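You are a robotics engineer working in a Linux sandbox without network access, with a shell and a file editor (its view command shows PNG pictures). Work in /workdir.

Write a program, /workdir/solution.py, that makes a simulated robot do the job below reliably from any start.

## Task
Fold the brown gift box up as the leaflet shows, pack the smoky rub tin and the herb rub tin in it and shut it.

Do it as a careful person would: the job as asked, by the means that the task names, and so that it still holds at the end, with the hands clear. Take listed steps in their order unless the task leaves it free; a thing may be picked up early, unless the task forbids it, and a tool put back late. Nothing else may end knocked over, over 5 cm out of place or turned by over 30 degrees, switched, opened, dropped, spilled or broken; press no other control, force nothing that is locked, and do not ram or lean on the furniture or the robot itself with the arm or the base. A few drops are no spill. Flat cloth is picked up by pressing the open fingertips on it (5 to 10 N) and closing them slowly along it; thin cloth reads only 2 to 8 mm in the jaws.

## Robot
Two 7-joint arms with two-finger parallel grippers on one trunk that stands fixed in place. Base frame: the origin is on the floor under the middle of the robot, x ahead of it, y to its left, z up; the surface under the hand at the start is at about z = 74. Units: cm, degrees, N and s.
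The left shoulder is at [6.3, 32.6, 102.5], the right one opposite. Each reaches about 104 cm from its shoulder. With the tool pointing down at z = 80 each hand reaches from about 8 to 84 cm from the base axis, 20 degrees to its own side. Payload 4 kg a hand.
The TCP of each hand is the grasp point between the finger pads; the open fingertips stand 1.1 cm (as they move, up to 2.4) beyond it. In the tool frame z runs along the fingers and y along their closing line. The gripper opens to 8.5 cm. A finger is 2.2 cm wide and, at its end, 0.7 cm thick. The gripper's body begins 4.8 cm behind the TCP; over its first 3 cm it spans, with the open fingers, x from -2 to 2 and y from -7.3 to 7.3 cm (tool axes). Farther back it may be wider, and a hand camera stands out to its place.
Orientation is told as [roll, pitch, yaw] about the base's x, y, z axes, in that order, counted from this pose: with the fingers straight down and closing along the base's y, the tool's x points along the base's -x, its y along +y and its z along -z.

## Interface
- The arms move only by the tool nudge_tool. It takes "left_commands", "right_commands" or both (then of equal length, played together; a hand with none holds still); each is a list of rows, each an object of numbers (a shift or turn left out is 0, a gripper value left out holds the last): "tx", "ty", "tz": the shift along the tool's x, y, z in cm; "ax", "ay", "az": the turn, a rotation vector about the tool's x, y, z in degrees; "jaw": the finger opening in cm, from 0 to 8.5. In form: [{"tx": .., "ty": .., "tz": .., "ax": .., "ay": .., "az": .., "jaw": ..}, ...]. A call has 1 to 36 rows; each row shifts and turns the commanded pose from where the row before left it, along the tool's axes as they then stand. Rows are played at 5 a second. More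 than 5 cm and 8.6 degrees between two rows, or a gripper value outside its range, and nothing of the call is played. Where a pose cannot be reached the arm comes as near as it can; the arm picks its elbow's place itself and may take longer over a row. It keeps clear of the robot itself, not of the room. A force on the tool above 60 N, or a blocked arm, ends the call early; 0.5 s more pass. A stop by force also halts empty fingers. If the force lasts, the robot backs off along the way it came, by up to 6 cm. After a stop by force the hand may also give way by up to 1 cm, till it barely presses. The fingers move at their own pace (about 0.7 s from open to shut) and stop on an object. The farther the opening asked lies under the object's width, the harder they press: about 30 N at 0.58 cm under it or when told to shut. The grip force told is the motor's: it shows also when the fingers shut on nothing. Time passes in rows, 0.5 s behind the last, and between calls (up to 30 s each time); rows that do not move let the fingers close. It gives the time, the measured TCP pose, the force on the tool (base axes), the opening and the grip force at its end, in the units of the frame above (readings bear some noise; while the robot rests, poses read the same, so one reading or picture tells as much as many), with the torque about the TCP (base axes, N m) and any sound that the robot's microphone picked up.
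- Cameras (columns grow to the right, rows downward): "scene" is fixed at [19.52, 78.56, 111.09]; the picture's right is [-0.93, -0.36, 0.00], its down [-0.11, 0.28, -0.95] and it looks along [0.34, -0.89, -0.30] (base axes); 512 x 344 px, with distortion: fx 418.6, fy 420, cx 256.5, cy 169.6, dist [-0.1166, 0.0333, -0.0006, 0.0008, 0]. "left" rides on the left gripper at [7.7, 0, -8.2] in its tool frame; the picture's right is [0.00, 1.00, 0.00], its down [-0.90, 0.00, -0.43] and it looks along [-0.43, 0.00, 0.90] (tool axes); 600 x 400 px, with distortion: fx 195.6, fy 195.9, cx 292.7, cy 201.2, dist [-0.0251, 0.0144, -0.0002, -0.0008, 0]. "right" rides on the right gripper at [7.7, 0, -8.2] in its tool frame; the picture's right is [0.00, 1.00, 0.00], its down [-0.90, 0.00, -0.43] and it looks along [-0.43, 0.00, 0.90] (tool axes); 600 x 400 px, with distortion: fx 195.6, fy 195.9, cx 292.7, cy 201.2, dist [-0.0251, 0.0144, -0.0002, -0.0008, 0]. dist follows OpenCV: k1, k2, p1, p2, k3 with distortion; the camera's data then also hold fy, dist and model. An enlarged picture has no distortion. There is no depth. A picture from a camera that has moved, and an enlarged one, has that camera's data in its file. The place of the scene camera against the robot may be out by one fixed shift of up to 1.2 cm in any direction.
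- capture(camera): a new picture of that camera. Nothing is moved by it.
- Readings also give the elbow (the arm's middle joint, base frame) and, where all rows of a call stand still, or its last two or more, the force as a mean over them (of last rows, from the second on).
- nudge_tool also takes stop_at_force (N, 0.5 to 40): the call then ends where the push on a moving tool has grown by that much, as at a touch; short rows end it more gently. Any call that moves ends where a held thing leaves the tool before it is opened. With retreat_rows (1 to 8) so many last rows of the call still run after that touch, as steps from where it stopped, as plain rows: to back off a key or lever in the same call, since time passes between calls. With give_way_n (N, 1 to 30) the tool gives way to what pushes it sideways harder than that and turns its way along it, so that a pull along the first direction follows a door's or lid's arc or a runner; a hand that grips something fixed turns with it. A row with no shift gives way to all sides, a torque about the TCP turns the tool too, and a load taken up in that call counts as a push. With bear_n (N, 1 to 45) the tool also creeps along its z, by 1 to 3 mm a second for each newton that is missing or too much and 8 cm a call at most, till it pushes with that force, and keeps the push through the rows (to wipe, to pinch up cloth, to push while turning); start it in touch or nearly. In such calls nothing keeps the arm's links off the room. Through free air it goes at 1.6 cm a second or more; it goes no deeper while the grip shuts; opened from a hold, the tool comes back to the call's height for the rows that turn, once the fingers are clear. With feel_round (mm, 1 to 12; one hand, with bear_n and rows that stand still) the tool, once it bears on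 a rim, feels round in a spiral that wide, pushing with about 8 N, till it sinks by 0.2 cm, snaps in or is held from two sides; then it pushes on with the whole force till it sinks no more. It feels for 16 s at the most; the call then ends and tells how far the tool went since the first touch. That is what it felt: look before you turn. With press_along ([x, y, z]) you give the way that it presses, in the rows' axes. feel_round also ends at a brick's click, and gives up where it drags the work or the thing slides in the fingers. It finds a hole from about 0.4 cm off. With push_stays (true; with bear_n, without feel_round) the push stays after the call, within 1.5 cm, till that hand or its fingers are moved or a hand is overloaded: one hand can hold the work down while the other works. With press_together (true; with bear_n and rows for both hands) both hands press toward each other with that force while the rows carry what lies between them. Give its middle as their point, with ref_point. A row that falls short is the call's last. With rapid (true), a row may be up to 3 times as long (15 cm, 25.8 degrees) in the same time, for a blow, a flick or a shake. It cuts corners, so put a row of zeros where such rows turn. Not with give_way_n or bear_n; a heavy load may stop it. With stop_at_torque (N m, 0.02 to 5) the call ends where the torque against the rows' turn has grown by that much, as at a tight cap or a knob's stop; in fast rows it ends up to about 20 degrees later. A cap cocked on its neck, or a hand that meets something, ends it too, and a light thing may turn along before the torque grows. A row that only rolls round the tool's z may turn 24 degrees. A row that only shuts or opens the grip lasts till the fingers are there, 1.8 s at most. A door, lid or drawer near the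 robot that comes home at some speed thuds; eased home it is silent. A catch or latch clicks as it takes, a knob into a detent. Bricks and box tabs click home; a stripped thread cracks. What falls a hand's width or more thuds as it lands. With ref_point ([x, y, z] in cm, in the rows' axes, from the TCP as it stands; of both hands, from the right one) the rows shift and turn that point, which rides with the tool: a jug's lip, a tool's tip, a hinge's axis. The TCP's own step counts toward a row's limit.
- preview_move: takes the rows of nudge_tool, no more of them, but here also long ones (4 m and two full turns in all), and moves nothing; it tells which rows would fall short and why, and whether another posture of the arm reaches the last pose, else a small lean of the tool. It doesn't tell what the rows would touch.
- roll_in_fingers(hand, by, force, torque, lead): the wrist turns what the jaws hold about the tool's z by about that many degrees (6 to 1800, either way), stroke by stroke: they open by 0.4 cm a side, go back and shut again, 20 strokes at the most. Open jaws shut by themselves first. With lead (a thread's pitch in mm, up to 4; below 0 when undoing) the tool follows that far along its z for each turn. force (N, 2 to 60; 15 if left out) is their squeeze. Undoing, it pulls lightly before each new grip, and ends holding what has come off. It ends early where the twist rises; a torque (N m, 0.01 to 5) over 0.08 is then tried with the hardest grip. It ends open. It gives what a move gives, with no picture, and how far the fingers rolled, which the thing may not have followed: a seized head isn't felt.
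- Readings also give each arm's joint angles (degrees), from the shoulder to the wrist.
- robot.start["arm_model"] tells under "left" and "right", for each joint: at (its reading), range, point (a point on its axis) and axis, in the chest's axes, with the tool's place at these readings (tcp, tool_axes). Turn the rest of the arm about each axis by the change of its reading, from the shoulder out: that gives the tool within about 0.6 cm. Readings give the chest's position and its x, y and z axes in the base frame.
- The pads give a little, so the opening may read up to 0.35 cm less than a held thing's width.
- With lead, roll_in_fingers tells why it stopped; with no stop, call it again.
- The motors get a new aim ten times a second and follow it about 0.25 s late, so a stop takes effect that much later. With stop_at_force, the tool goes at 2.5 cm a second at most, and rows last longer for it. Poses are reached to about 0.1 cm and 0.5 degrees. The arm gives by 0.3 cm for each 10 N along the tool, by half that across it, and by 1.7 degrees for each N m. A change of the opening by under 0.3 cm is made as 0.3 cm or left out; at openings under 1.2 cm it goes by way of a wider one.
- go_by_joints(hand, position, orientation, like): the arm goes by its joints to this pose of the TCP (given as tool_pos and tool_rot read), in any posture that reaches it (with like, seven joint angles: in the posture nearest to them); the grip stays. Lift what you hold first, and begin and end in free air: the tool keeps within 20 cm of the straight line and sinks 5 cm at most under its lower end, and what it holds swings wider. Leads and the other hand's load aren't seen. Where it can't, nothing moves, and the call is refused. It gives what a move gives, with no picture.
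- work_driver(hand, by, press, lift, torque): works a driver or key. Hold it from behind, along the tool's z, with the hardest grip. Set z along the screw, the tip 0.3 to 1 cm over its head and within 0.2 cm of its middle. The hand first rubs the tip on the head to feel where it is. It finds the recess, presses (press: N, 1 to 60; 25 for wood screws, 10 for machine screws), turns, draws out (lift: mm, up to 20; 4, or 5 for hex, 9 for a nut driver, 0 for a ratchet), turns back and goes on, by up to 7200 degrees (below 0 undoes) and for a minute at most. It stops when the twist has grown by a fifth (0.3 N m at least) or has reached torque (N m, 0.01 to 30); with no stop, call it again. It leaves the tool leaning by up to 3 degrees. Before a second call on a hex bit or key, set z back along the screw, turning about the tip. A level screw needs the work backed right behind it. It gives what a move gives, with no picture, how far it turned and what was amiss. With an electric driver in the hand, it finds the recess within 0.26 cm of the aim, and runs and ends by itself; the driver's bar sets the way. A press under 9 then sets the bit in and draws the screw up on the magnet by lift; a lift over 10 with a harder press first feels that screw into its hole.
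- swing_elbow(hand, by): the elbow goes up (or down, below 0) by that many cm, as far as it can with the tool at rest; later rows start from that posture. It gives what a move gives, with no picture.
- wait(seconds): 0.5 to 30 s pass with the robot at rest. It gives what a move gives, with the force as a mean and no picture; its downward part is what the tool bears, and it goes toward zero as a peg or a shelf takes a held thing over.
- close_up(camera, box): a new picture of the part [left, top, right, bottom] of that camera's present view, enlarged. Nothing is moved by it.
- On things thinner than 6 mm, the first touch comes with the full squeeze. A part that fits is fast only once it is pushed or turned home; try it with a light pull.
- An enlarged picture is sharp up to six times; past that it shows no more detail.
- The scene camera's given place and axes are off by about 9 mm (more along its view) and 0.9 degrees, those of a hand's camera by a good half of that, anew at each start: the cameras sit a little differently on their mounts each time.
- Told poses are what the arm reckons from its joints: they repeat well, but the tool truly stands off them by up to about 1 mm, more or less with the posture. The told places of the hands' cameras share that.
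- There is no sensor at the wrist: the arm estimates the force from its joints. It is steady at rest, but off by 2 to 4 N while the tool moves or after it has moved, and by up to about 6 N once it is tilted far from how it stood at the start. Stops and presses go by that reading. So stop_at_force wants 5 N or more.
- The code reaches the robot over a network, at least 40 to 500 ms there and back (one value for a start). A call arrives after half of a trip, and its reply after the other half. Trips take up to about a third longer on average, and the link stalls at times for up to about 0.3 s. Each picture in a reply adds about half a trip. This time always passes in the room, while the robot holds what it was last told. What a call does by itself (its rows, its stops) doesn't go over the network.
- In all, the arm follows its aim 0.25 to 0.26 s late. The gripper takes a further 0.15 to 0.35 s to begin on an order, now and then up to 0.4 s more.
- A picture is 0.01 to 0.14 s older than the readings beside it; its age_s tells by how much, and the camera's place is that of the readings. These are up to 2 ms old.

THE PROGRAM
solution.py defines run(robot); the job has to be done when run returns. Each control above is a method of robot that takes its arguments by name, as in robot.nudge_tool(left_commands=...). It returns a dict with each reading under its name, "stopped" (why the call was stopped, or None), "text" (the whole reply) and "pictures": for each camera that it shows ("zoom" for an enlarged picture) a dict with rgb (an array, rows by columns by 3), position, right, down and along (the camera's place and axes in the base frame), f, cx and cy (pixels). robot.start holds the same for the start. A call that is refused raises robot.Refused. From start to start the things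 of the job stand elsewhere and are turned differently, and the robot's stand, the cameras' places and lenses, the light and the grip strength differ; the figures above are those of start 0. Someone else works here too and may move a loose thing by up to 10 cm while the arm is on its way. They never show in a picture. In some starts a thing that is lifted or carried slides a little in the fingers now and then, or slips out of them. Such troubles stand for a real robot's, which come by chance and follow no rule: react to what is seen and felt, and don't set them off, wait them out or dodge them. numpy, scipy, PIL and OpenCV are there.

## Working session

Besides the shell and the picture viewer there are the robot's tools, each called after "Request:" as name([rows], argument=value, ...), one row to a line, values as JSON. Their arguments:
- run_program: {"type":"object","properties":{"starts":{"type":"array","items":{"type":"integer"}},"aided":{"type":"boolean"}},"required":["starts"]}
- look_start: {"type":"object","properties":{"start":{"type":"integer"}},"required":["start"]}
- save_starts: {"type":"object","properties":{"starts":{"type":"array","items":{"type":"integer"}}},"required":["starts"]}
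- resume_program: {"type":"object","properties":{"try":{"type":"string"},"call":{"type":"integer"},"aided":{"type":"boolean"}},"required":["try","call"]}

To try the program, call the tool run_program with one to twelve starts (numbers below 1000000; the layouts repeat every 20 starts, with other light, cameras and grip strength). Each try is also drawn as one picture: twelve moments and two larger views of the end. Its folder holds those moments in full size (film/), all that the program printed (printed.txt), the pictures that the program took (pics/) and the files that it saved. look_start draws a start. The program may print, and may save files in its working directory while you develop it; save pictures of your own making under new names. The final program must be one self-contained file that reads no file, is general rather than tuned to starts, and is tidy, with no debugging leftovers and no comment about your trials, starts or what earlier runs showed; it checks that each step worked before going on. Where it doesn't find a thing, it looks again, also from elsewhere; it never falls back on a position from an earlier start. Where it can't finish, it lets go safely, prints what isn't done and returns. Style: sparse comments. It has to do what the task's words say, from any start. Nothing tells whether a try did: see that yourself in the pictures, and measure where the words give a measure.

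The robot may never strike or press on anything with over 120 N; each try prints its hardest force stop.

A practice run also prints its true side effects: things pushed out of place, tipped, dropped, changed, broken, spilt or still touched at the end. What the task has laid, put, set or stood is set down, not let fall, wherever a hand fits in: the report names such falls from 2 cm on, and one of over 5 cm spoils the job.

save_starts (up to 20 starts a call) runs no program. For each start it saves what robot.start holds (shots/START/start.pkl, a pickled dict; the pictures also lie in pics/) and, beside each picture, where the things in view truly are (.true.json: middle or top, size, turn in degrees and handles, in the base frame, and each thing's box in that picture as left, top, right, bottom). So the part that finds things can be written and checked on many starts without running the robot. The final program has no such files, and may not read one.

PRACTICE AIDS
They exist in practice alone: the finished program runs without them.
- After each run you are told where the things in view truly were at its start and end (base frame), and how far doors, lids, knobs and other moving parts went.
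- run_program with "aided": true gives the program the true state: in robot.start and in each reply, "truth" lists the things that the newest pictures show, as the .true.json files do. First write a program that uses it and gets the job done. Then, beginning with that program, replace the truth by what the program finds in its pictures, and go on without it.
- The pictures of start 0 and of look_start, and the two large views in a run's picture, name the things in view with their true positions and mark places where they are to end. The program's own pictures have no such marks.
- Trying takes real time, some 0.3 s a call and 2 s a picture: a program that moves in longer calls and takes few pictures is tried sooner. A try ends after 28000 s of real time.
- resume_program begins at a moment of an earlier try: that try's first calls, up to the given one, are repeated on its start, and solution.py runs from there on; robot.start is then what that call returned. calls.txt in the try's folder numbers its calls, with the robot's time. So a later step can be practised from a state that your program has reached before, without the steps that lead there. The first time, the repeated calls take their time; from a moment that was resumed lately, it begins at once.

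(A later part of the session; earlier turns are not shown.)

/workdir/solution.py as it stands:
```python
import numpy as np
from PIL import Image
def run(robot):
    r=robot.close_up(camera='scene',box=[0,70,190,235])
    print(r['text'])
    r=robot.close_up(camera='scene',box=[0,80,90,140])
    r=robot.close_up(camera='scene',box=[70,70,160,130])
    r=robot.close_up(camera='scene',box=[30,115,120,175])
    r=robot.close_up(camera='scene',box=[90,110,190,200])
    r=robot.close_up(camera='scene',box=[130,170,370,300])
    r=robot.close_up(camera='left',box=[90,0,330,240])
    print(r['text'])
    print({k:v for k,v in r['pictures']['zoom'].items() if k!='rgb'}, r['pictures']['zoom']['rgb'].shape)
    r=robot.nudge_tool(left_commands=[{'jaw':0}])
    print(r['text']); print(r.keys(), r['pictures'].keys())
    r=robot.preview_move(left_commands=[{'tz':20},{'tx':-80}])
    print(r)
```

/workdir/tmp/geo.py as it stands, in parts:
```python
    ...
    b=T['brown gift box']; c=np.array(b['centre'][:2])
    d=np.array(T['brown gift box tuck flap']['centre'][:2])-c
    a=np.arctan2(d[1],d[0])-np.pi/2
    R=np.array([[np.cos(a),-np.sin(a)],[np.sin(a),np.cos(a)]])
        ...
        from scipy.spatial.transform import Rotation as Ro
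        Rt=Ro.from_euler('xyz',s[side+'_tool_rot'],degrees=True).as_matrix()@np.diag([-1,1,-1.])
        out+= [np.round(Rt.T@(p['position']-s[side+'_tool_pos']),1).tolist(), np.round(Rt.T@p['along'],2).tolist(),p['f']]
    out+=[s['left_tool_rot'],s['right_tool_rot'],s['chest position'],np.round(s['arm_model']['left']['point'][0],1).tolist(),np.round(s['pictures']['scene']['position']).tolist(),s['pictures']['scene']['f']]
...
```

```bash
cd /workdir; sed -i "s|    d=np.array(T\['brown gift box tuck flap'\]\['centre'\]\[:2\])-c|    pass|; s|    a=np.arctan2(d\[1\],d\[0\])-np.pi/2|    a=np.radians(b['yaw'])|" tmp/geo.py; python3 tmp/geo.py
```

```text
0 [7.7, 0.0, -8.2] [-0.43, 0.0, 0.9] 195.6 [7.7, -0.1, -8.1] [-0.43, 0.0, 0.9] 195.6 [0.1, -0.1, 0.0] [0.0, 0.0, 0.0] [-0.0, -0.0, 102.47] [6.0, 33.0, -12.8] [20.0, 79.0, 111.0] 418.6
1 [7.7, -0.0, -8.2] [-0.43, 0.0, 0.9] 195.6 [7.7, 0.1, -8.1] [-0.43, 0.0, 0.9] 195.6 [0.0, 0.0, 0.1] [0.1, 0.1, 0.0] [0.0, -0.0, 102.48] [6.0, 33.0, -12.8] [11.0, -73.0, 108.0] 418.6
2 [7.7, 0.0, -8.2] [-0.43, -0.0, 0.9] 195.6 [7.8, 0.0, -8.1] [-0.43, -0.0, 0.9] 195.6 [0.1, 0.0, 0.1] [0.0, 0.0, 0.0] [0.01, 0.0, 102.48] [6.0, 33.0, -12.8] [60.0, -102.0, 113.0] 409.3
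3 [7.7, -0.0, -8.2] [-0.43, -0.0, 0.9] 195.6 [7.6, 0.1, -8.1] [-0.43, 0.0, 0.9] 195.6 [0.0, 0.0, 0.1] [0.0, 0.0, 0.0] [-0.01, -0.03, 102.48] [6.0, 33.0, -12.8] [42.0, 70.0, 119.0] 410.6
4 [7.7, -0.0, -8.2] [-0.43, -0.0, 0.9] 195.6 [7.5, 0.0, -8.1] [-0.43, -0.0, 0.9] 195.6 [0.0, 0.0, 0.1] [0.0, -0.1, 0.0] [0.01, 0.01, 102.46] [6.0, 33.0, -12.8] [5.0, -76.0, 121.0] 418.6
5 [7.7, 0.0, -8.2] [-0.43, -0.0, 0.9] 195.6 [7.6, -0.1, -8.0] [-0.43, -0.0, 0.9] 195.6 [0.0, 0.0, 0.0] [0.0, 0.0, 0.1] [-0.0, 0.01, 102.47] [6.0, 33.0, -12.8] [32.0, -82.0, 125.0] 391.6
6 [7.7, 0.1, -8.2] [-0.43, -0.0, 0.9] 195.6 [7.8, -0.1, -8.1] [-0.43, 0.0, 0.9] 195.6 [0.0, 0.0, 0.0] [0.0, 0.0, 0.0] [-0.01, 0.01, 102.49] [6.0, 33.0, -12.8] [0.0, -109.0, 129.0] 418.6
7 [7.7, 0.0, -8.2] [-0.43, -0.0, 0.9] 195.6 [7.8, -0.0, -8.1] [-0.43, -0.0, 0.9] 195.6 [0.0, 0.0, 0.1] [0.0, -0.1, 0.1] [-0.01, -0.0, 102.48] [6.0, 33.0, -12.8] [36.0, 67.0, 119.0] 396.9
8 [7.7, -0.0, -8.2] [-0.43, -0.0, 0.9] 195.6 [7.6, -0.1, -8.1] [-0.43, -0.0, 0.9] 195.6 [0.0, 0.1, 0.0] [0.0, -0.1, 0.0] [-0.0, -0.01, 102.47] [6.0, 33.0, -12.8] [26.0, 88.0, 110.0] 418.6
9 [7.7, -0.0, -8.2] [-0.43, 0.0, 0.9] 195.6 [7.6, 0.1, -8.1] [-0.43, 0.0, 0.9] 195.6 [0.0, 0.0, 0.0] [0.0, -0.1, 0.1] [0.0, -0.01, 102.5] [6.0, 33.0, -12.8] [27.0, 63.0, 115.0] 418.6
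10 [7.7, 0.0, -8.2] [-0.43, -0.0, 0.9] 195.6 [7.7, -0.0, -8.1] [-0.43, -0.0, 0.9] 195.6 [0.0, 0.0, -0.1] [0.0, -0.1, 0.1] [-0.0, -0.0, 102.49] [6.0, 33.0, -12.8] [32.0, -90.0, 106.0] 418.6
11 [7.7, -0.0, -8.2] [-0.43, 0.0, 0.9] 195.6 [7.6, -0.0, -8.1] [-0.43, 0.0, 0.9] 195.6 [-0.2, 0.0, 0.1] [0.0, 0.0, 0.0] [-0.01, -0.01, 102.47] [6.0, 33.0, -12.8] [-7.0, -93.0, 133.0] 418.6
12 [7.6, 0.0, -8.2] [-0.43, -0.0, 0.9] 195.6 [7.8, 0.0, -8.1] [-0.43, -0.0, 0.9] 195.6 [0.0, 0.0, 0.0] [0.1, -0.1, 0.1] [-0.02, 0.0, 102.47] [6.0, 33.0, -12.8] [41.0, -77.0, 106.0] 418.6
13 [7.7, -0.0, -8.2] [-0.43, -0.0, 0.9] 195.6 [7.7, 0.1, -8.1] [-0.43, -0.0, 0.9] 195.6 [0.0, 0.0, 0.1] [0.1, -0.1, 0.1] [-0.0, -0.01, 102.45] [6.0, 33.0, -12.8] [-13.0, -118.0, 119.0] 418.6
14 [7.7, -0.0, -8.2] [-0.43, 0.0, 0.9] 195.6 [7.7, 0.1, -8.1] [-0.43, 0.0, 0.9] 195.6 [0.2, 0.0, 0.0] [-0.1, 0.0, 0.3] [0.01, -0.02, 102.48] [6.0, 33.0, -12.8] [36.0, -73.0, 116.0] 403.6
15 [7.7, 0.0, -8.2] [-0.43, 0.0, 0.9] 195.6 [7.6, -0.1, -8.1] [-0.43, 0.0, 0.9] 195.6 [0.0, 0.0, 0.0] [0.0, 0.0, 0.0] [0.0, -0.01, 102.48] [6.0, 33.0, -12.8] [119.0, -100.0, 119.0] 418.6
16 [7.6, -0.0, -8.2] [-0.43, 0.0, 0.9] 195.6 [7.8, 0.1, -8.1] [-0.43, 0.0, 0.9] 195.6 [0.0, 0.0, 0.3] [0.0, -0.1, 0.0] [-0.01, -0.01, 102.49] [6.0, 33.0, -12.8] [19.0, 75.0, 124.0] 406.3
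17 [7.7, 0.0, -8.2] [-0.43, -0.0, 0.9] 195.6 [7.7, -0.1, -8.1] [-0.43, -0.0, 0.9] 195.6 [0.0, -0.1, 0.1] [0.0, 0.0, 0.1] [0.01, -0.01, 102.46] [6.0, 33.0, -12.8] [10.0, 74.0, 125.0] 418.6
18 [7.7, -0.0, -8.2] [-0.43, -0.0, 0.9] 195.6 [7.7, 0.1, -8.1] [-0.43, -0.0, 0.9] 195.6 [0.0, 0.0, 0.0] [0.0, -0.1, 0.1] [-0.0, 0.01, 102.45] [6.0, 33.0, -12.8] [7.0, -121.0, 125.0] 418.6
19 [7.6, 0.0, -8.3] [-0.43, -0.0, 0.9] 195.6 [7.8, -0.0, -8.1] [-0.43, -0.0, 0.9] 195.6 [0.0, 0.0, 0.0] [0.0, 0.0, 0.0] [0.01, -0.02, 102.47] [6.0, 33.0, -12.8] [28.0, 110.0, 134.0] 418.6
brown gift box {'centre': [0.0, 0.0]} 20
brown gift box inside {'top': [0.0, 0.39]} 20
brown gift box left front ear {'centre': [-10.24, -7.76], 'pivot': [-7.99, -7.98], 'h': [-11.95, -7.38]} 15
brown gift box right lid wing {'centre': [9.17, 15.68], 'pivot': [7.19, 15.48], 'h': [10.98, 16.77]} 14
brown gift box front wall {'centre': [-0.0, -7.87], 'pivot': [0.0, -5.16]} 14
brown gift box left outer wall {'centre': [-11.1, 0.01], 'pivot': [-8.32, 0.01]} 18
brown gift box left wall top {'centre': [-14.19, -0.0], 'pivot': [-13.83, -0.01]} 17
brown gift box right back ear {'centre': [10.25, 7.74], 'pivot': [8.01, 7.97], 'h': [11.93, 7.35]} 12
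brown gift box lid {'centre': [-0.0, 15.65], 'pivot': [0.01, 10.65]} 18
brown gift box left inner wall {'centre': [-17.19, 0.01], 'pivot': [-14.52, 0.01], 'h': [-19.14, 0.0]} 12
brown gift box tuck flap {'centre': [-0.0, 23.0], 'pivot': [-0.0, 20.6], 'h': [-0.0, 24.64]} 14
brown gift box back wall {'centre': [0.01, 7.9], 'pivot': [0.01, 5.15]} 19
brown gift box left back ear {'centre': [-10.24, 7.76], 'pivot': [-7.99, 7.97], 'h': [-11.94, 7.38]} 16
brown gift box right outer wall {'centre': [11.1, -0.02], 'pivot': [8.32, -0.02]} 17
brown gift box right wall top {'centre': [14.19, -0.01], 'pivot': [13.82, -0.04]} 13
brown gift box right inner wall {'centre': [17.19, -0.04], 'pivot': [14.52, -0.03], 'h': [19.13, -0.06]} 13
brown gift box left lid wing {'centre': [-9.2, 15.71], 'pivot': [-7.2, 15.49], 'h': [-11.01, 16.75]} 15
brown gift box right front ear {'centre': [10.21, -7.77], 'pivot': [7.98, -8.0], 'h': [11.93, -7.42]} 11
gift box leaflet {'centre': [-29.15, 19.67]} 2
```

```bash
cd /workdir; mkdir -p dev; cat > dev/lib.py <<'E'
import math, time
import numpy as np
from scipy.spatial.transform import Rotation as Rot, Slerp

R0 = np.diag([-1.0, 1.0, -1.0])
SIDES = ('left', 'right')
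def unit(v):
    v = np.asarray(v, float); return v / np.linalg.norm(v)
def rz(a): return Rot.from_euler('z', a, degrees=True).as_matrix()
def rv(axis, a): return Rot.from_rotvec(unit(axis) * a, degrees=True).as_matrix()
def frame(z, y):
    z = unit(z); y = np.asarray(y, float); y = unit(y - z * (y @ z))
    return np.column_stack([np.cross(y, z), y, z])
def tip_out(jaw):
    return float(np.interp(jaw, [0, 2, 4, 6, 7.5, 8.5], [2.4, 2.4, 2.25, 1.9, 1.5, 1.1]))

class Bot:
    def __init__(s, robot):
        s.r = robot; s.last = robot.start; s.n = 0
        s.cmd = {h: s.meas(h) for h in SIDES}
        s.jaw = {h: s.last[h + '_grip_width'] for h in SIDES}
        s.truth = {}
        s.take(robot.start)
    def take(s, rep):
        if 'left_tool_pos' in rep: s.last = rep
        for t in rep.get('truth', []): s.truth[t['name'].replace('brown gift box ', '')] = t
        return rep
    def meas(s, h):
        return (np.array(s.last[h + '_tool_pos'], float),
                Rot.from_euler('xyz', s.last[h + '_tool_rot'], degrees=True).as_matrix() @ R0)
    def force(s, h): return np.array(s.last[h + '_ft_force'])
    def rows(s, h, poses, start=None):
        p, R = start or s.cmd[h]; out = []
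        for q in poses:
            d = R.T @ (q[0] - p); a = Rot.from_matrix(R.T @ q[1]).as_rotvec(degrees=True)
            row = dict(tx=d[0], ty=d[1], tz=d[2], ax=a[0], ay=a[1], az=a[2])
            if len(q) > 2 and q[2] is not None: row['jaw'] = q[2]
            out.append({k: round(float(v), 4) for k, v in row.items()}); p, R = q[0], q[1]
        return out
    def play(s, left=None, right=None, **kw):
        P = {h: list(v) for h, v in (('left', left), ('right', right)) if v}
        n = max(len(v) for v in P.values())
        for h in P: P[h] += [P[h][-1]] * (n - len(P[h]))
        for i in range(0, n, 36):
            args = {h + '_commands': s.rows(h, P[h][i:i + 36]) for h in P}
            rep = s.take(s.r.nudge_tool(**args, **kw)); s.n += 1
            for h in P:
                q = P[h][i:i + 36][-1]
                s.cmd[h] = (q[0], q[1])
            if rep['stopped']:
                print('STOPPED', rep['stopped'])
                for h in P: s.cmd[h] = s.meas(h)
                break
        return rep
    def line(s, a, b, step=3.0, turn=7.0, n=None, jaw=None):
        ang = Rot.from_matrix(a[1].T @ b[1]).as_rotvec()
        n = n or max(1, math.ceil(np.linalg.norm(b[0] - a[0]) / step), math.ceil(np.degrees(np.linalg.norm(ang)) / turn))
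        return [(a[0] + (b[0] - a[0]) * i / n, a[1] @ Rot.from_rotvec(ang * i / n).as_matrix(), jaw) for i in range(1, n + 1)]
    def path(s, h, pts, step=3.0, turn=7.0, jaw=None):
        a = s.cmd[h]; out = []
        for b in pts:
            out += s.line(a, b, step, turn, jaw=b[2] if len(b) > 2 and b[2] is not None else jaw); a = b
        return out
    def go(s, h, *pts, step=3.0, turn=7.0, jaw=None, **kw):
        return s.play(**{h: s.path(h, pts, step, turn, jaw)}, **kw)
    def say(s, tag=''):
        L = s.last
        print(tag, 't', L['t'], *[f"{h[0]} {L[h+'_tool_pos']} {L[h+'_tool_rot']} F{L[h+'_ft_force']} w{L[h+'_grip_width']}" for h in SIDES], {k:v for k,v in L.items() if 'sound' in k or 'hear' in k} or '')
    def angles(s):
        ab = lambda n: ''.join(w[0] for w in n.split()).upper()
        b = s.truth['brown gift box']
        return ' '.join(f"{ab(n)}={t['now']:.0f}" for n, t in s.truth.items() if 'now' in t) + f" box{b['centre']} {b['yaw']} tilt{b['tilt']}"
    def boxframe(s):
        b = s.truth['brown gift box']
        return np.array([b['centre'][0], b['centre'][1], 74.0]), rz(b['yaw'])
    def zoom(s, cam, p, half):
        c = s.r.start['pictures'][cam] if cam == 'scene' and 'scene' in s.r.start['pictures'] else s.cams[cam]
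        d = np.asarray(p) - c['position']; z = d @ c['along']
        u = c['cx'] + c['f'] * (d @ c['right']) / z; v = c['cy'] + c['f'] * (d @ c['down']) / z; k = c['f'] * half / z
        H, W = c['rgb'].shape[:2]
        return s.take(s.r.close_up(camera=cam, box=[max(0, u - k * 1.5), max(0, v - k), min(W, u + k * 1.5), min(H, v + k)]))
E
cat > dev/mk.sh <<'E'
#!/bin/bash
cd /workdir; cat dev/lib.py "$@" > solution.py; python3 -c "import ast;ast.parse(open('solution.py').read())"
E
chmod +x dev/mk.sh
cat > dev/e1.py <<'E'
def run(robot):
    b = Bot(robot); t0=time.time()
    print(b.angles())
    # look at the gripper from several sides
    P=np.array([35.,25,95])
    b.go('left',(P,R0),jaw=0); b.say()
    b.zoom('scene',P+[0,0,8],13)
    b.go('left',(P,rz(90)@R0),jaw=0); b.say()
    b.zoom('scene',P+[0,0,8],13)
    b.zoom('scene',P+[0,0,1],5)
    b.go('left',(P,rz(90)@R0),jaw=8.5); b.say()
    b.zoom('scene',P+[0,0,8],13)
    b.zoom('scene',P+[0,0,1],6)
    c,B=b.boxframe()
    b.go('left',(np.array([40,25,85.]),R0),jaw=0)
    b.go('left',(c+[0,0,4],R0),jaw=0); b.say()
    r=b.go('left',(c+[0,0,1.5],R0),step=0.2,stop_at_force=8); b.say('touch'); print(r['text'])
    b.take(robot.wait(seconds=1)); b.say('wait')
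    for i in range(3):
        b.take(robot.nudge_tool(left_commands=[{'tz':0.2},{},{}])); b.say('tz0.2')
    for i in range(3):
        b.take(robot.nudge_tool(left_commands=[{},{},{}])); b.say('tz0')
    b.take(robot.nudge_tool(left_commands=[{'tz':-2},{},{}])); b.say('up 2')
    b.take(robot.capture(camera='left'))
    print(b.angles()); print(len(b.truth), len(b.last['truth']))
    print(time.time()-t0)
E
dev/mk.sh dev/e1.py
```

```text
(no output)
```

Request:
run_program(starts=[17], aided=true)

```text
start 17: the program ran to its end; ended at 28 s after 20 calls; force stops 0; side effects: none; picture: runs/003_start17/film.png
truly, at the start (base frame, cm): brown gift box middle [43.9, 5.0, 74.1], turned -88.0 degrees; smoky rub tin middle [46.5, 32.0, 75.2], turned -59.0 degrees; brown gift box inside top [44.3, 5.0, 74.3], turned -88.0 degrees; herb rub tin middle [39.4, -22.8, 75.2], turned -53.0 degrees; brown gift box right inner wall middle [44.4, -12.2, 74.1], turned to -0.0 degrees (shut 90.0, open 0.0); brown gift box right wall top middle [44.3, -9.2, 74.1], turned to -0.0 degrees (shut 90.0, open 0.0); brown gift box right back ear middle [51.9, -5.0, 74.1], turned to 0.0 degrees (shut 90.0, open 0.0); brown gift box right outer wall middle [44.2, -6.1, 74.1], turned to -0.0 degrees (shut 90.0, open 0.0); brown gift box right lid wing middle [59.8, -3.7, 74.1], turned to 0.0 degrees (shut 90.0, open 0.0); brown gift box right front ear middle [36.4, -5.5, 74.1], turned to -0.0 degrees (shut 90.0, open 0.0); brown gift box back wall middle [51.8, 5.2, 74.1], turned to -0.0 degrees (shut 90.0, open 0.0); brown gift box left inner wall middle [43.3, 22.2, 74.1], turned to -0.0 degrees (shut 90.0, open 0.0); brown gift box left wall top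 middle [43.4, 19.2, 74.1], turned to -0.0 degrees (shut 90.0, open 0.0); brown gift box lid middle [59.5, 5.5, 74.1], turned to -0.0 degrees (shut 90.0, open 0.0); brown gift box left outer wall middle [43.5, 16.1, 74.1], turned to -0.0 degrees (shut 90.0, open 0.0); brown gift box left back ear middle [51.3, 15.5, 74.1], turned to 0.0 degrees (shut 90.0, open 0.0)
truly, at the end (base frame, cm): brown gift box middle [43.9, 5.0, 74.2], turned -88.0 degrees; smoky rub tin middle [46.5, 32.0, 75.2], turned -59.0 degrees; brown gift box inside top [44.3, 5.0, 74.3], turned -88.0 degrees; herb rub tin middle [39.4, -22.8, 75.2], turned -53.0 degrees; brown gift box front wall middle [36.0, 4.7, 74.2], turned to 0.0 degrees (shut 90.0, open 0.0); brown gift box back wall middle [51.8, 5.2, 74.2], turned to 0.0 degrees (shut 90.0, open 0.0); brown gift box left outer wall middle [43.5, 16.1, 74.2], turned to 0.0 degrees (shut 90.0, open 0.0); brown gift box right outer wall middle [44.2, -6.1, 74.2], turned to 0.0 degrees (shut 90.0, open 0.0); brown gift box left front ear middle [35.8, 15.0, 74.2], turned to 0.0 degrees (shut 90.0, open 0.0); brown gift box left back ear middle [51.3, 15.4, 74.2], turned to 0.0 degrees (shut 90.0, open 0.0); brown gift box right front ear middle [36.4, -5.5, 74.2], turned to 0.0 degrees (shut 90.0, open 0.0); brown gift box right back ear middle [51.9, -5.0, 74.2], turned to 0.0 degrees (shut 90.0, open 0.0); brown gift box left wall top middle [43.4, 19.2, 74.2], turned to -0.0 degrees (shut 90.0, open 0.0); brown gift box right wall top middle [44.3, -9.2, 74.2], turned to -0.0 degrees (shut 90.0, open 0.0); brown gift box lid middle [59.5, 5.5, 74.2], turned to -0.0 degrees (shut 90.0, open 0.0); brown gift box left inner wall middle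 [43.3, 22.2, 74.2], turned to -0.0 degrees (shut 90.0, open 0.0)
truly, parts that move: brown gift box right inner wall turns from 90 (shut) to 0 (open) degrees: -0 at the start, -0 to -0 on the way, -0 at the end; brown gift box right wall top turns from 90 (shut) to 0 (open) degrees: -0 at the start, -0 to -0 on the way, -0 at the end; brown gift box right back ear turns from 90 (shut) to 0 (open) degrees: 0 at the start, 0 to 0 on the way, 0 at the end; brown gift box right outer wall turns from 90 (shut) to 0 (open) degrees: -0 at the start, -0 to -0 on the way, 0 at the end; brown gift box right lid wing turns from 90 (shut) to 0 (open) degrees: 0 at the start, 0 to 0 on the way, 0 at the end; brown gift box right front ear turns from 90 (shut) to 0 (open) degrees: -0 at the start, -0 to -0 on the way, 0 at the end; brown gift box back wall turns from 90 (shut) to 0 (open) degrees: -0 at the start, -0 to -0 on the way, 0 at the end; brown gift box left inner wall turns from 90 (shut) to 0 (open) degrees: -0 at the start, -0 to -0 on the way, -0 at the end
-1.8] w8.52 
STOPPED stopped in row 11 (left hand): the force on the tool changed by as much as was asked; the commanded pose now lies on the row's line, as far along as the tool got
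touch t 16.7 l [43.9, 4.99, 76.66] [0.2, 0.0, 0.1] F[0.7, 0.5, 1.6] w0.0 r [51.11, -18.43, 97.72] [0.0, 0.0, 0.0] F[0.4, -1.1, -2.1] w8.52 
t: 16.7
left_tool_pos: [43.9, 4.99, 76.66]
left_tool_rot: [0.2, 0.0, 0.1]
left_ft_force: [0.7, 0.5, 1.6]
left_moment: [-0.04, 0.17, 0.1]
left_grip_width: 0.0
left_grasp_force: 26.4
left_joint angles: [10.9, 51.9, -41.8, 99.9, 46.1, 47.0, 104.7]
left_elbow: [38.4, 27.51, 128.81]
right_tool_pos: [51.11, -18.43, 97.72]
right_tool_rot: [0.0, 0.0, 0.0]
right_ft_force: [0.4, -1.1, -2.1]
right_moment: [0.1, 0.13, 0.0]
right_grip_width: 8.52
right_grasp_force: 0.0
right_joint angles: [-10.0, 32.9, -45.7, 85.1, 24.1, 72.1, 141.5]
right_elbow: [28.0, -37.61, 138.11]
left joints allow a turn about the tool's z of: [90.0, -360.0]
chest position: [0.01, -0.01, 102.46]
chest axes: [[1.0, 0.0, 0.0], [0.0, 1.0, 0.0], [0.0, 0.0, 1.0]]
stopped in row 11 (left hand): the force on the tool changed by as much as was asked; the commanded pose now lies on the row's line, as far along as the tool got
wait t 18.4 l [43.91, 4.99, 76.66] [0.2, 0.0, 0.2] F[0.6, 0.3, 1.2] w0.0 r [51.11, -18.43, 97.72] [0.0, 0.0, 0.0] F[0.2, -1.1, -2.2] w8.52 
tz0.2 t 19.6 l [43.91, 4.99, 76.65] [0.2, -0.1, 0.2] F[0.0, 1.2, 4.9] w0.0 r [51.11, -18.43, 97.73] [0.0, 0.0, 0.0] F[0.4, -1.1, -2.1] w8.52 
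tz0.2 t 20.9 l [43.91, 4.99, 76.64] [0.2, -0.1, 0.2] F[-1.1, 2.1, 9.2] w0.0 r [51.1, -18.43, 97.73] [0.0, -0.1, 0.0] F[0.4, -1.1, -2.1] w8.52 
tz0.2 t 22.1 l [43.91, 4.99, 76.63] [0.3, -0.1, 0.2] F[-1.8, 3.1, 13.3] w0.0 r [51.09, -18.43, 97.73] [0.0, -0.1, 0.0] F[0.3, -1.0, -2.2] w8.52 
tz0 t 23.4 l [43.91, 4.99, 76.63] [0.3, -0.1, 0.2] F[-1.8, 3.0, 13.4] w0.0 r [51.09, -18.43, 97.73] [0.0, -0.1, 0.0] F[0.3, -1.0, -2.1] w8.52 
tz0 t 24.7 l [43.91, 4.99, 76.63] [0.3, -0.1, 0.2] F[-1.7, 2.8, 13.3] w0.0 r [51.09, -18.43, 97.73] [0.0, -0.1, 0.0] F[0.4, -1.0, -2.1] w8.52 
tz0 t 25.9 l [43.92, 4.99, 76.63] [0.3, -0.1, 0.2] F[-1.8, 2.7, 13.2] w0.0 r [51.09, -18.43, 97.73] [0.0, -0.1, 0.0] F[0.4, -1.1, -2.2] w8.52 
up 2 t 27.2 l [43.9, 4.99, 78.03] [0.2, 0.0, 0.2] F[-1.0, 0.6, 0.8] w0.0 r [51.11, -18.43, 97.72] [0.0, 0.0, 0.0] F[0.0, -0.6, -2.6] w8.52 
RIW=-0 RWT=-0 RBE=0 ROW=0 RLW=0 RFE=0 BW=0 LIW=-0 LWT=-0 L=-0 LOW=0 LBE=0 LFE=0 FW=0 LLW=0 box[43.9, 5.0, 74.2] -88.0 tilt0
19 16
52.79025220870972
```

```bash
cd /workdir; cat > dev/sheet.py <<'E'
import sys,glob,numpy as np,cv2
from PIL import Image
d=sys.argv[1] if len(sys.argv)>1 and sys.argv[1]!='-' else sorted(glob.glob('/workdir/runs/*'))[-1]
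cols=int(sys.argv[2]) if len(sys.argv)>2 else 3
sel=sys.argv[3] if len(sys.argv)>3 else ':'
fs=[f for f in sorted(glob.glob(d+'/pics/*.png')) if '000_' not in f]
fs=eval('fs['+sel+']') if ':' in sel else [fs[int(i)] for i in sel.split(',')]
W=int(sys.argv[4]) if len(sys.argv)>4 else 510
H=W*2//3
ims=[]
for f in fs:
    im=cv2.resize(np.array(Image.open(f).convert('RGB')),(W,H),interpolation=cv2.INTER_AREA)
    cv2.putText(im,f.split('/')[-1][:-4],(4,16),0,0.55,(255,255,0),1); ims.append(im)
while len(ims)%cols: ims.append(ims[0]*0)
Image.fromarray(np.vstack([np.hstack(ims[i:i+cols]) for i in range(0,len(ims),cols)])).save('/workdir/tmp/a.png'); print(d,len(fs))
E
python3 dev/sheet.py; cat $(ls -d runs/* | tail -1)/printed.txt | cut -c1-250
```

```text
/workdir/runs/003_start17 6
RIW=-0 RWT=-0 RBE=0 ROW=-0 RLW=0 RFE=-0 BW=-0 LIW=-0 LWT=-0 L=-0 LOW=-0 LBE=0 box[43.9, 5.0, 74.1] -88.0 tilt0
 t 1.8 l [34.96, 25.01, 95.03] [0.1, -0.1, 0.1] F[-2.0, 2.2, -0.9] w0.0 r [51.11, -18.43, 97.71] [0.0, 0.0, 0.0] F[-0.7, -0.4, -1.0] w8.52 
 t 5.3 l [34.97, 25.04, 95.0] [0.1, -0.1, 90.3] F[-1.1, 1.9, -0.6] w0.0 r [51.11, -18.44, 97.72] [0.0, 0.0, 0.0] F[-0.2, -0.8, -1.7] w8.52 
 t 7.9 l [34.98, 25.04, 95.0] [0.1, -0.1, 90.1] F[-1.2, 1.9, -0.9] w8.52 r [51.11, -18.43, 97.72] [0.0, 0.0, 0.0] F[0.0, -0.1, -1.3] w8.52 
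 t 13.9 l [43.87, 4.94, 77.94] [0.3, 0.0, 0.2] F[-0.3, 1.8, 1.3] w0.0 r [51.11, -18.43, 97.72] [0.0, 0.0, 0.0] F[0.2, -1.2, -1.8] w8.52 
STOPPED stopped in row 11 (left hand): the force on the tool changed by as much as was asked; the commanded pose now lies on the row's line, as far along as the tool got
touch t 16.7 l [43.9, 4.99, 76.66] [0.2, 0.0, 0.1] F[0.7, 0.5, 1.6] w0.0 r [51.11, -18.43, 97.72] [0.0, 0.0, 0.0] F[0.4, -1.1, -2.1] w8.52 
t: 16.7
left_tool_pos: [43.9, 4.99, 76.66]
left_tool_rot: [0.2, 0.0, 0.1]
left_ft_force: [0.7, 0.5, 1.6]
left_moment: [-0.04, 0.17, 0.1]
left_grip_width: 0.0
left_grasp_force: 26.4
left_joint angles: [10.9, 51.9, -41.8, 99.9, 46.1, 47.0, 104.7]
left_elbow: [38.4, 27.51, 128.81]
right_tool_pos: [51.11, -18.43, 97.72]
right_tool_rot: [0.0, 0.0, 0.0]
right_ft_force: [0.4, -1.1, -2.1]
right_moment: [0.1, 0.13, 0.0]
right_grip_width: 8.52
right_grasp_force: 0.0
right_joint angles: [-10.0, 32.9, -45.7, 85.1, 24.1, 72.1, 141.5]
right_elbow: [28.0, -37.61, 138.11]
left joints allow a turn about the tool's z of: [90.0, -360.0]
chest position: [0.01, -0.01, 102.46]
chest axes: [[1.0, 0.0, 0.0], [0.0, 1.0, 0.0], [0.0, 0.0, 1.0]]
stopped in row 11 (left hand): the force on the tool changed by as much as was asked; the commanded pose now lies on the row's line, as far along as the tool got
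wait t 18.4 l [43.91, 4.99, 76.66] [0.2, 0.0, 0.2] F[0.6, 0.3, 1.2] w0.0 r [51.11, -18.43, 97.72] [0.0, 0.0, 0.0] F[0.2, -1.1, -2.2] w8.52 
tz0.2 t 19.6 l [43.91, 4.99, 76.65] [0.2, -0.1, 0.2] F[0.0, 1.2, 4.9] w0.0 r [51.11, -18.43, 97.73] [0.0, 0.0, 0.0] F[0.4, -1.1, -2.1] w8.52 
tz0.2 t 20.9 l [43.91, 4.99, 76.64] [0.2, -0.1, 0.2] F[-1.1, 2.1, 9.2] w0.0 r [51.1, -18.43, 97.73] [0.0, -0.1, 0.0] F[0.4, -1.1, -2.1] w8.52 
tz0.2 t 22.1 l [43.91, 4.99, 76.63] [0.3, -0.1, 0.2] F[-1.8, 3.1, 13.3] w0.0 r [51.09, -18.43, 97.73] [0.0, -0.1, 0.0] F[0.3, -1.0, -2.2] w8.52 
tz0 t 23.4 l [43.91, 4.99, 76.63] [0.3, -0.1, 0.2] F[-1.8, 3.0, 13.4] w0.0 r [51.09, -18.43, 97.73] [0.0, -0.1, 0.0] F[0.3, -1.0, -2.1] w8.52 
tz0 t 24.7 l [43.91, 4.99, 76.63] [0.3, -0.1, 0.2] F[-1.7, 2.8, 13.3] w0.0 r [51.09, -18.43, 97.73] [0.0, -0.1, 0.0] F[0.4, -1.0, -2.1] w8.52 
tz0 t 25.9 l [43.92, 4.99, 76.63] [0.3, -0.1, 0.2] F[-1.8, 2.7, 13.2] w0.0 r [51.09, -18.43, 97.73] [0.0, -0.1, 0.0] F[0.4, -1.1, -2.2] w8.52 
up 2 t 27.2 l [43.9, 4.99, 78.03] [0.2, 0.0, 0.2] F[-1.0, 0.6, 0.8] w0.0 r [51.11, -18.43, 97.72] [0.0, 0.0, 0.0] F[0.0, -0.6, -2.6] w8.52 
RIW=-0 RWT=-0 RBE=0 ROW=0 RLW=0 RFE=0 BW=0 LIW=-0 LWT=-0 L=-0 LOW=0 LBE=0 LFE=0 FW=0 LLW=0 box[43.9, 5.0, 74.2] -88.0 tilt0
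19 16
52.79025220870972
```

View /workdir/tmp/a.png

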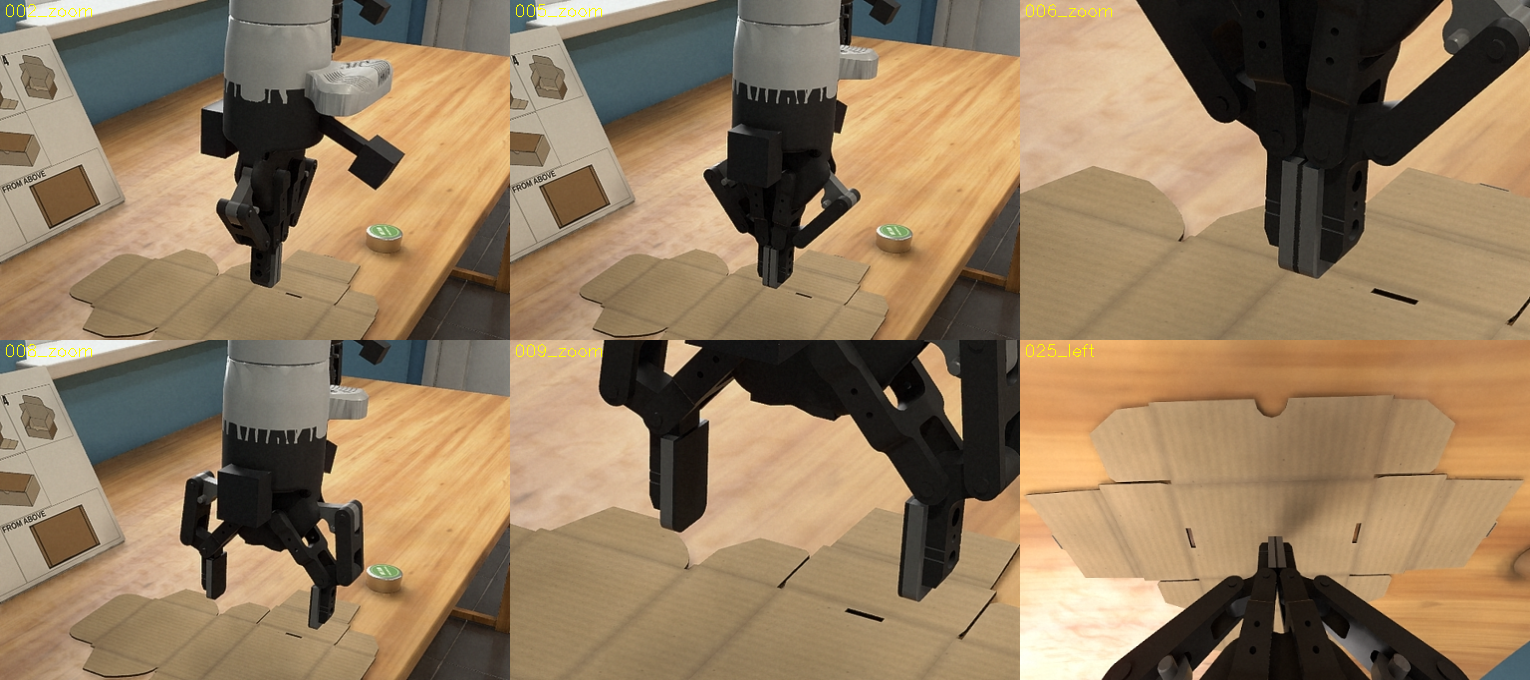

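```bash
cd /workdir; cat >> dev/lib.py <<'E'

import sys, builtins
_log = open('log.txt', 'w')
def print(*a, **k):
    builtins.print(*a, **k, file=_log); _log.flush()
class Box:
    def __init__(s, c, B): s.c, s.B = np.array(c, float), B
    def pose(s, tip, z=(0, 0, -1), y=(1, 0, 0), jaw=0.0, off=(0, 0, 0)):
        """pose that puts the point `off` (tool axes, from the middle of the tips) at `tip`"""
        R = s.B @ frame(z, y)
        return (s.c + s.B @ np.array(tip, float) - R @ (np.array([0, 0, tip_out(jaw) - 0.04]) + off), R, jaw)
    def local(s, p): return s.B.T @ (np.asarray(p) - s.c)
def sd(a): return math.sin(math.radians(a))
def cd(a): return math.cos(math.radians(a))
E
cat > dev/e2.py <<'E'
def run(robot):
    b = Bot(robot); t0=time.time()
    X=Box(*b.boxframe())
    zl=(sd(30),0,-cd(30)); 
    hold=lambda z: X.pose((-5.5,2.5,z),zl,(-1,0,0),off=(0,0.7,0))
    R=lambda y,z: X.pose((4,y,z),(0,0,-1),(-1,0,0),off=(-1.1,0,0))
    b.play(left=b.path('left',[hold(10),hold(1.2)]),right=b.path('right',[R(-12,12),R(-12,1.2)])); b.say()
    b.go('left',hold(-1),step=.2,stop_at_force=8); b.say('Ltouch'); print(X.local(b.cmd['left'][0]-hold(0)[0]+X.c))
    p,Q=b.cmd['left']; b.go('left',(p-[0,0,.6],Q)); b.say('Lpress')
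    b.go('right',R(-12,-1),step=.2,stop_at_force=6); b.say('Rtouch'); z0=X.local(b.cmd['right'][0]-R(-12,0)[0]+X.c)[2]; print(z0)
    b.go('right',R(-11.2,z0+.08)); b.say()
    b.go('right',R(-10,z0+.08),step=.1,stop_at_force=5); b.say('edge'); y0=X.local(b.cmd['right'][0]-R(0,0)[0]+X.c)[1]; print(y0,b.angles())
    b.take(robot.capture(camera='right'))
    r=-y0-5.15-0.08
    arc=lambda a,r=r: R(-5.15-r*cd(a),z0+.08+r*sd(a))
    b.play(right=[arc(0)]*2); b.say('preload')
    a0=0
    for a in (5,10,20,30,45):
        b.play(right=[arc(t) for t in np.linspace(a0,a,4)[1:]]); a0=a; b.say(a); print(b.angles())
    b.zoom('scene',X.c+[0,0,4],11)
    # release
    b.go('right',R(-12,4.2),R(-12,8)); b.say('rel'); print(b.angles())
    b.take(robot.wait(seconds=3)); print(b.angles())
    b.zoom('scene',X.c+[0,0,4],11)
    print(time.time()-t0)
E
dev/mk.sh dev/e2.py; cat > dev/show.sh <<'E'
#!/bin/bash
cd /workdir; d=$(ls -d runs/* | tail -1); cat $d/log.txt | cut -c1-${W:-260}; tail -5 $d/printed.txt; python3 dev/sheet.py - "$@" 2>/dev/null; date
E
chmod +x dev/show.sh
```

```text
(no output)
```

Request:
run_program(starts=[17], aided=true)

```text
start 17: the program ran to its end; ended at 29 s after 17 calls; force stops 0; side effects: gift is still touched; picture: runs/004_start17/film.png
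truly, at the start (base frame, cm): brown gift box middle [43.9, 5.0, 74.1], turned -88.0 degrees; smoky rub tin middle [46.5, 32.0, 75.2], turned -59.0 degrees; brown gift box inside top [44.3, 5.0, 74.3], turned -88.0 degrees; herb rub tin middle [39.4, -22.8, 75.2], turned -53.0 degrees; brown gift box right inner wall middle [44.4, -12.2, 74.1], turned to -0.0 degrees (shut 90.0, open 0.0); brown gift box right wall top middle [44.3, -9.2, 74.1], turned to -0.0 degrees (shut 90.0, open 0.0); brown gift box right back ear middle [51.9, -5.0, 74.1], turned to 0.0 degrees (shut 90.0, open 0.0); brown gift box right outer wall middle [44.2, -6.1, 74.1], turned to -0.0 degrees (shut 90.0, open 0.0); brown gift box right lid wing middle [59.8, -3.7, 74.1], turned to 0.0 degrees (shut 90.0, open 0.0); brown gift box right front ear middle [36.4, -5.5, 74.1], turned to -0.0 degrees (shut 90.0, open 0.0); brown gift box back wall middle [51.8, 5.2, 74.1], turned to -0.0 degrees (shut 90.0, open 0.0); brown gift box left inner wall middle [43.3, 22.2, 74.1], turned to -0.0 degrees (shut 90.0, open 0.0); brown gift box left wall top middle [43.4, 19.2, 74.1], turned to -0.0 degrees (shut 90.0, open 0.0); brown gift box lid middle [59.5, 5.5, 74.1], turned to -0.0 degrees (shut 90.0, open 0.0); brown gift box left outer wall middle [43.5, 16.1, 74.1], turned to -0.0 degrees (shut 90.0, open 0.0); brown gift box left back ear middle [51.3, 15.5, 74.1], turned to 0.0 degrees (shut 90.0, open 0.0)
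truly, at the end (base frame, cm): brown gift box middle [44.3, 5.0, 74.1], turned -87.0 degrees; smoky rub tin middle [46.5, 32.0, 75.2], turned -59.0 degrees; brown gift box inside top [44.7, 5.0, 74.3], turned -87.0 degrees; herb rub tin middle [39.4, -22.8, 75.2], turned -53.0 degrees; brown gift box left outer wall middle [43.6, 16.1, 74.2], turned to 0.0 degrees (shut 90.0, open 0.0); brown gift box left back ear middle [51.4, 15.7, 74.2], turned to 0.0 degrees (shut 90.0, open 0.0); brown gift box back wall middle [52.2, 5.5, 74.1], turned to 0.0 degrees (shut 90.0, open 0.0); brown gift box left wall top middle [43.4, 19.2, 74.2], turned to -0.0 degrees (shut 90.0, open 0.0); brown gift box left front ear middle [35.9, 14.7, 74.2], turned to 0.0 degrees (shut 90.0, open 0.0); brown gift box left inner wall middle [43.3, 22.2, 74.2], turned to -0.0 degrees (shut 90.0, open 0.0); brown gift box front wall middle [36.4, 4.5, 74.1], turned to 0.0 degrees (shut 90.0, open 0.0); brown gift box right front ear middle [37.1, -5.7, 74.2], turned to 0.0 degrees (shut 90.0, open 0.0); brown gift box left lid wing middle [59.4, 15.1, 74.2], turned to 0.0 degrees (shut 90.0, open 0.0); brown gift box lid middle [59.9, 5.9, 74.1], turned to -0.0 degrees (shut 90.0, open 0.0); brown gift box right back ear middle [52.6, -4.7, 74.2], turned to 0.0 degrees (shut 90.0, open 0.0); brown gift box right outer wall middle [44.9, -6.1, 74.2], turned to 0.0 degrees (shut 90.0, open 0.0)
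truly, parts that move: brown gift box right inner wall turns from 90 (shut) to 0 (open) degrees: -0 at the start, -0 to -0 on the way, -0 at the end; brown gift box right wall top turns from 90 (shut) to 0 (open) degrees: -0 at the start, -0 to -0 on the way, -0 at the end; brown gift box right back ear turns from 90 (shut) to 0 (open) degrees: 0 at the start, 0 to 0 on the way, 0 at the end; brown gift box right outer wall turns from 90 (shut) to 0 (open) degrees: -0 at the start, -0 to -0 on the way, 0 at the end; brown gift box right lid wing turns from 90 (shut) to 0 (open) degrees: 0 at the start, 0 to 0 on the way, 0 at the end; brown gift box right front ear turns from 90 (shut) to 0 (open) degrees: -0 at the start, -0 to -0 on the way, 0 at the end; brown gift box back wall turns from 90 (shut) to 0 (open) degrees: -0 at the start, -0 to -0 on the way, 0 at the end; brown gift box left inner wall turns from 90 (shut) to 0 (open) degrees: -0 at the start, -0 to -0 on the way, -0 at the end
```

```bash
cd /workdir; dev/show.sh
```

```text
 t 4.2 l [46.19, 11.2, 77.6] [-30.1, 0.1, 2.2] F[-2.1, -2.0, 1.4] w0.0 r [31.06, 0.6, 77.61] [0.1, -0.1, 1.8] F[-0.7, -0.3, -1.0] w0.0 
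STOPPED stopped in row 10 (left hand): the force on the tool changed by as much as was asked; the commanded pose now lies on the row's line, as far along as the tool got
Ltouch t 6.8 l [46.19, 11.13, 76.54] [-30.1, 0.1, 2.2] F[-1.9, 1.1, 2.7] w0.0 r [31.04, 0.59, 77.6] [0.1, -0.1, 1.8] F[-0.8, -0.3, -1.0] w0.0 
[0.0274363  0.00253891 0.14618005]
Lpress t 7.6 l [46.18, 11.1, 76.42] [-30.2, 0.0, 2.1] F[-3.6, 2.7, 13.2] w0.0 r [31.03, 0.59, 77.6] [0.1, -0.1, 1.8] F[-0.6, -0.4, -1.0] w0.0 
STOPPED stopped in row 10 (right hand): the force on the tool changed by as much as was asked; the commanded pose now lies on the row's line, as far along as the tool got
Rtouch t 10.2 l [46.18, 11.15, 76.51] [-30.3, 0.0, 2.1] F[-1.8, 1.2, 3.8] w0.0 r [31.03, 0.63, 76.4] [0.1, -0.1, 1.8] F[-0.3, 0.2, -0.4] w0.0 
0.04000000000000625
 t 11.8 l [46.18, 11.15, 76.51] [-30.3, -0.1, 2.1] F[-2.0, 1.3, 3.6] w0.0 r [31.74, 0.47, 76.41] [0.1, -0.1, 1.8] F[0.0, 0.3, -0.6] w0.0 
STOPPED stopped in row 13 (right hand): the force on the tool changed by as much as was asked; the commanded pose now lies on the row's line, as far along as the tool got
edge t 15.3 l [46.23, 11.19, 76.55] [-30.3, 0.0, 2.1] F[-1.6, 2.0, 2.1] w0.0 r [32.7, 0.5, 76.44] [0.1, -0.1, 1.8] F[-0.1, 0.4, -0.3] w0.0 
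-10.250224997775119 RIW=-0 RWT=-0 RBE=0 ROW=0 RLW=0 RFE=0 BW=0 LIW=-0 LWT=-0 L=0 LOW=0 LBE=0 FW=0 LFE=0 LLW=0 box[44.3, 5.0, 74.1] -87.0 tilt0
preload t 16.6 l [46.23, 11.18, 76.55] [-30.3, 0.0, 2.1] F[-1.9, 2.5, 1.8] w0.0 r [32.73, 0.66, 76.46] [-0.1, 0.3, 2.3] F[-0.3, -0.9, -0.8] w0.0 
5 t 17.9 l [46.24, 11.18, 76.55] [-30.3, 0.0, 2.1] F[-1.9, 2.1, 1.7] w0.0 r [32.77, 0.66, 76.91] [-0.1, 0.3, 2.3] F[-1.5, -0.3, -1.9] w0.0 
RIW=-0 RWT=-0 RBE=0 ROW=0 RLW=0 RFE=0 BW=0 LIW=-0 LWT=-0 L=0 LOW=0 LBE=0 FW=0 LFE=0 LLW=0 box[44.3, 5.0, 74.1] -87.0 tilt0
10 t 19.1 l [46.24, 11.18, 76.55] [-30.3, 0.0, 2.1] F[-1.8, 2.1, 1.8] w0.0 r [32.8, 0.69, 77.36] [-0.1, 0.3, 2.3] F[-1.6, -0.2, -0.4] w0.0 
RIW=-0 RWT=-0 RBE=0 ROW=0 RLW=0 RFE=0 BW=0 LIW=-0 LWT=-0 L=-0 LOW=0 LBE=0 FW=0 LFE=0 LLW=0 box[44.3, 5.0, 74.1] -87.0 tilt0
20 t 20.4 l [46.24, 11.18, 76.55] [-30.3, 0.0, 2.1] F[-1.8, 2.2, 1.9] w0.0 r [33.08, 0.65, 78.21] [-0.1, 0.3, 2.3] F[-1.4, 0.2, -1.1] w0.0 
RIW=-0 RWT=-0 RBE=0 ROW=0 RLW=0 RFE=0 BW=0 LIW=-0 LWT=-0 L=-0 LOW=0 LBE=0 FW=0 LFE=0 LLW=0 box[44.3, 5.0, 74.1] -87.0 tilt0
30 t 21.7 l [46.24, 11.18, 76.55] [-30.3, 0.0, 2.1] F[-1.8, 2.0, 1.9] w0.0 r [33.47, 0.67, 79.04] [-0.1, 0.3, 2.3] F[-0.2, 1.0, -1.5] w0.0 
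RIW=-0 RWT=-0 RBE=0 ROW=0 RLW=0 RFE=0 BW=0 LIW=-0 LWT=-0 L=-0 LOW=0 LBE=0 FW=0 LFE=0 LLW=0 box[44.3, 5.0, 74.1] -87.0 tilt0
45 t 22.9 l [46.24, 11.18, 76.55] [-30.3, 0.0, 2.1] F[-1.8, 2.2, 1.8] w0.0 r [34.28, 0.71, 80.0] [-0.1, 0.3, 2.3] F[-0.3, 0.3, -0.9] w0.0 
RIW=-0 RWT=-0 RBE=0 ROW=0 RLW=0 RFE=0 BW=0 LIW=-0 LWT=-0 L=-0 LOW=0 LBE=0 FW=0 LFE=0 LLW=0 box[44.3, 5.0, 74.1] -87.0 tilt0
rel t 24.6 l [46.24, 11.18, 76.55] [-30.3, 0.0, 2.1] F[-1.5, 2.1, 1.8] w0.0 r [30.91, 0.6, 84.38] [-0.1, 0.3, 2.3] F[-1.1, -1.1, -1.6] w0.0 
RIW=-0 RWT=-0 RBE=0 ROW=0 RLW=0 RFE=0 BW=0 LIW=-0 LWT=-0 L=-0 LOW=0 LBE=0 FW=0 LFE=0 LLW=0 box[44.3, 5.0, 74.1] -87.0 tilt0
RIW=-0 RWT=-0 RBE=0 ROW=0 RLW=0 RFE=0 BW=0 LIW=-0 LWT=-0 L=-0 LOW=0 LBE=0 FW=0 LFE=0 LLW=0 box[44.3, 5.0, 74.1] -87.0 tilt0
69.0434341430664
/workdir/runs/004_start17 3
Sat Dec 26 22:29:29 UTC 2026
```

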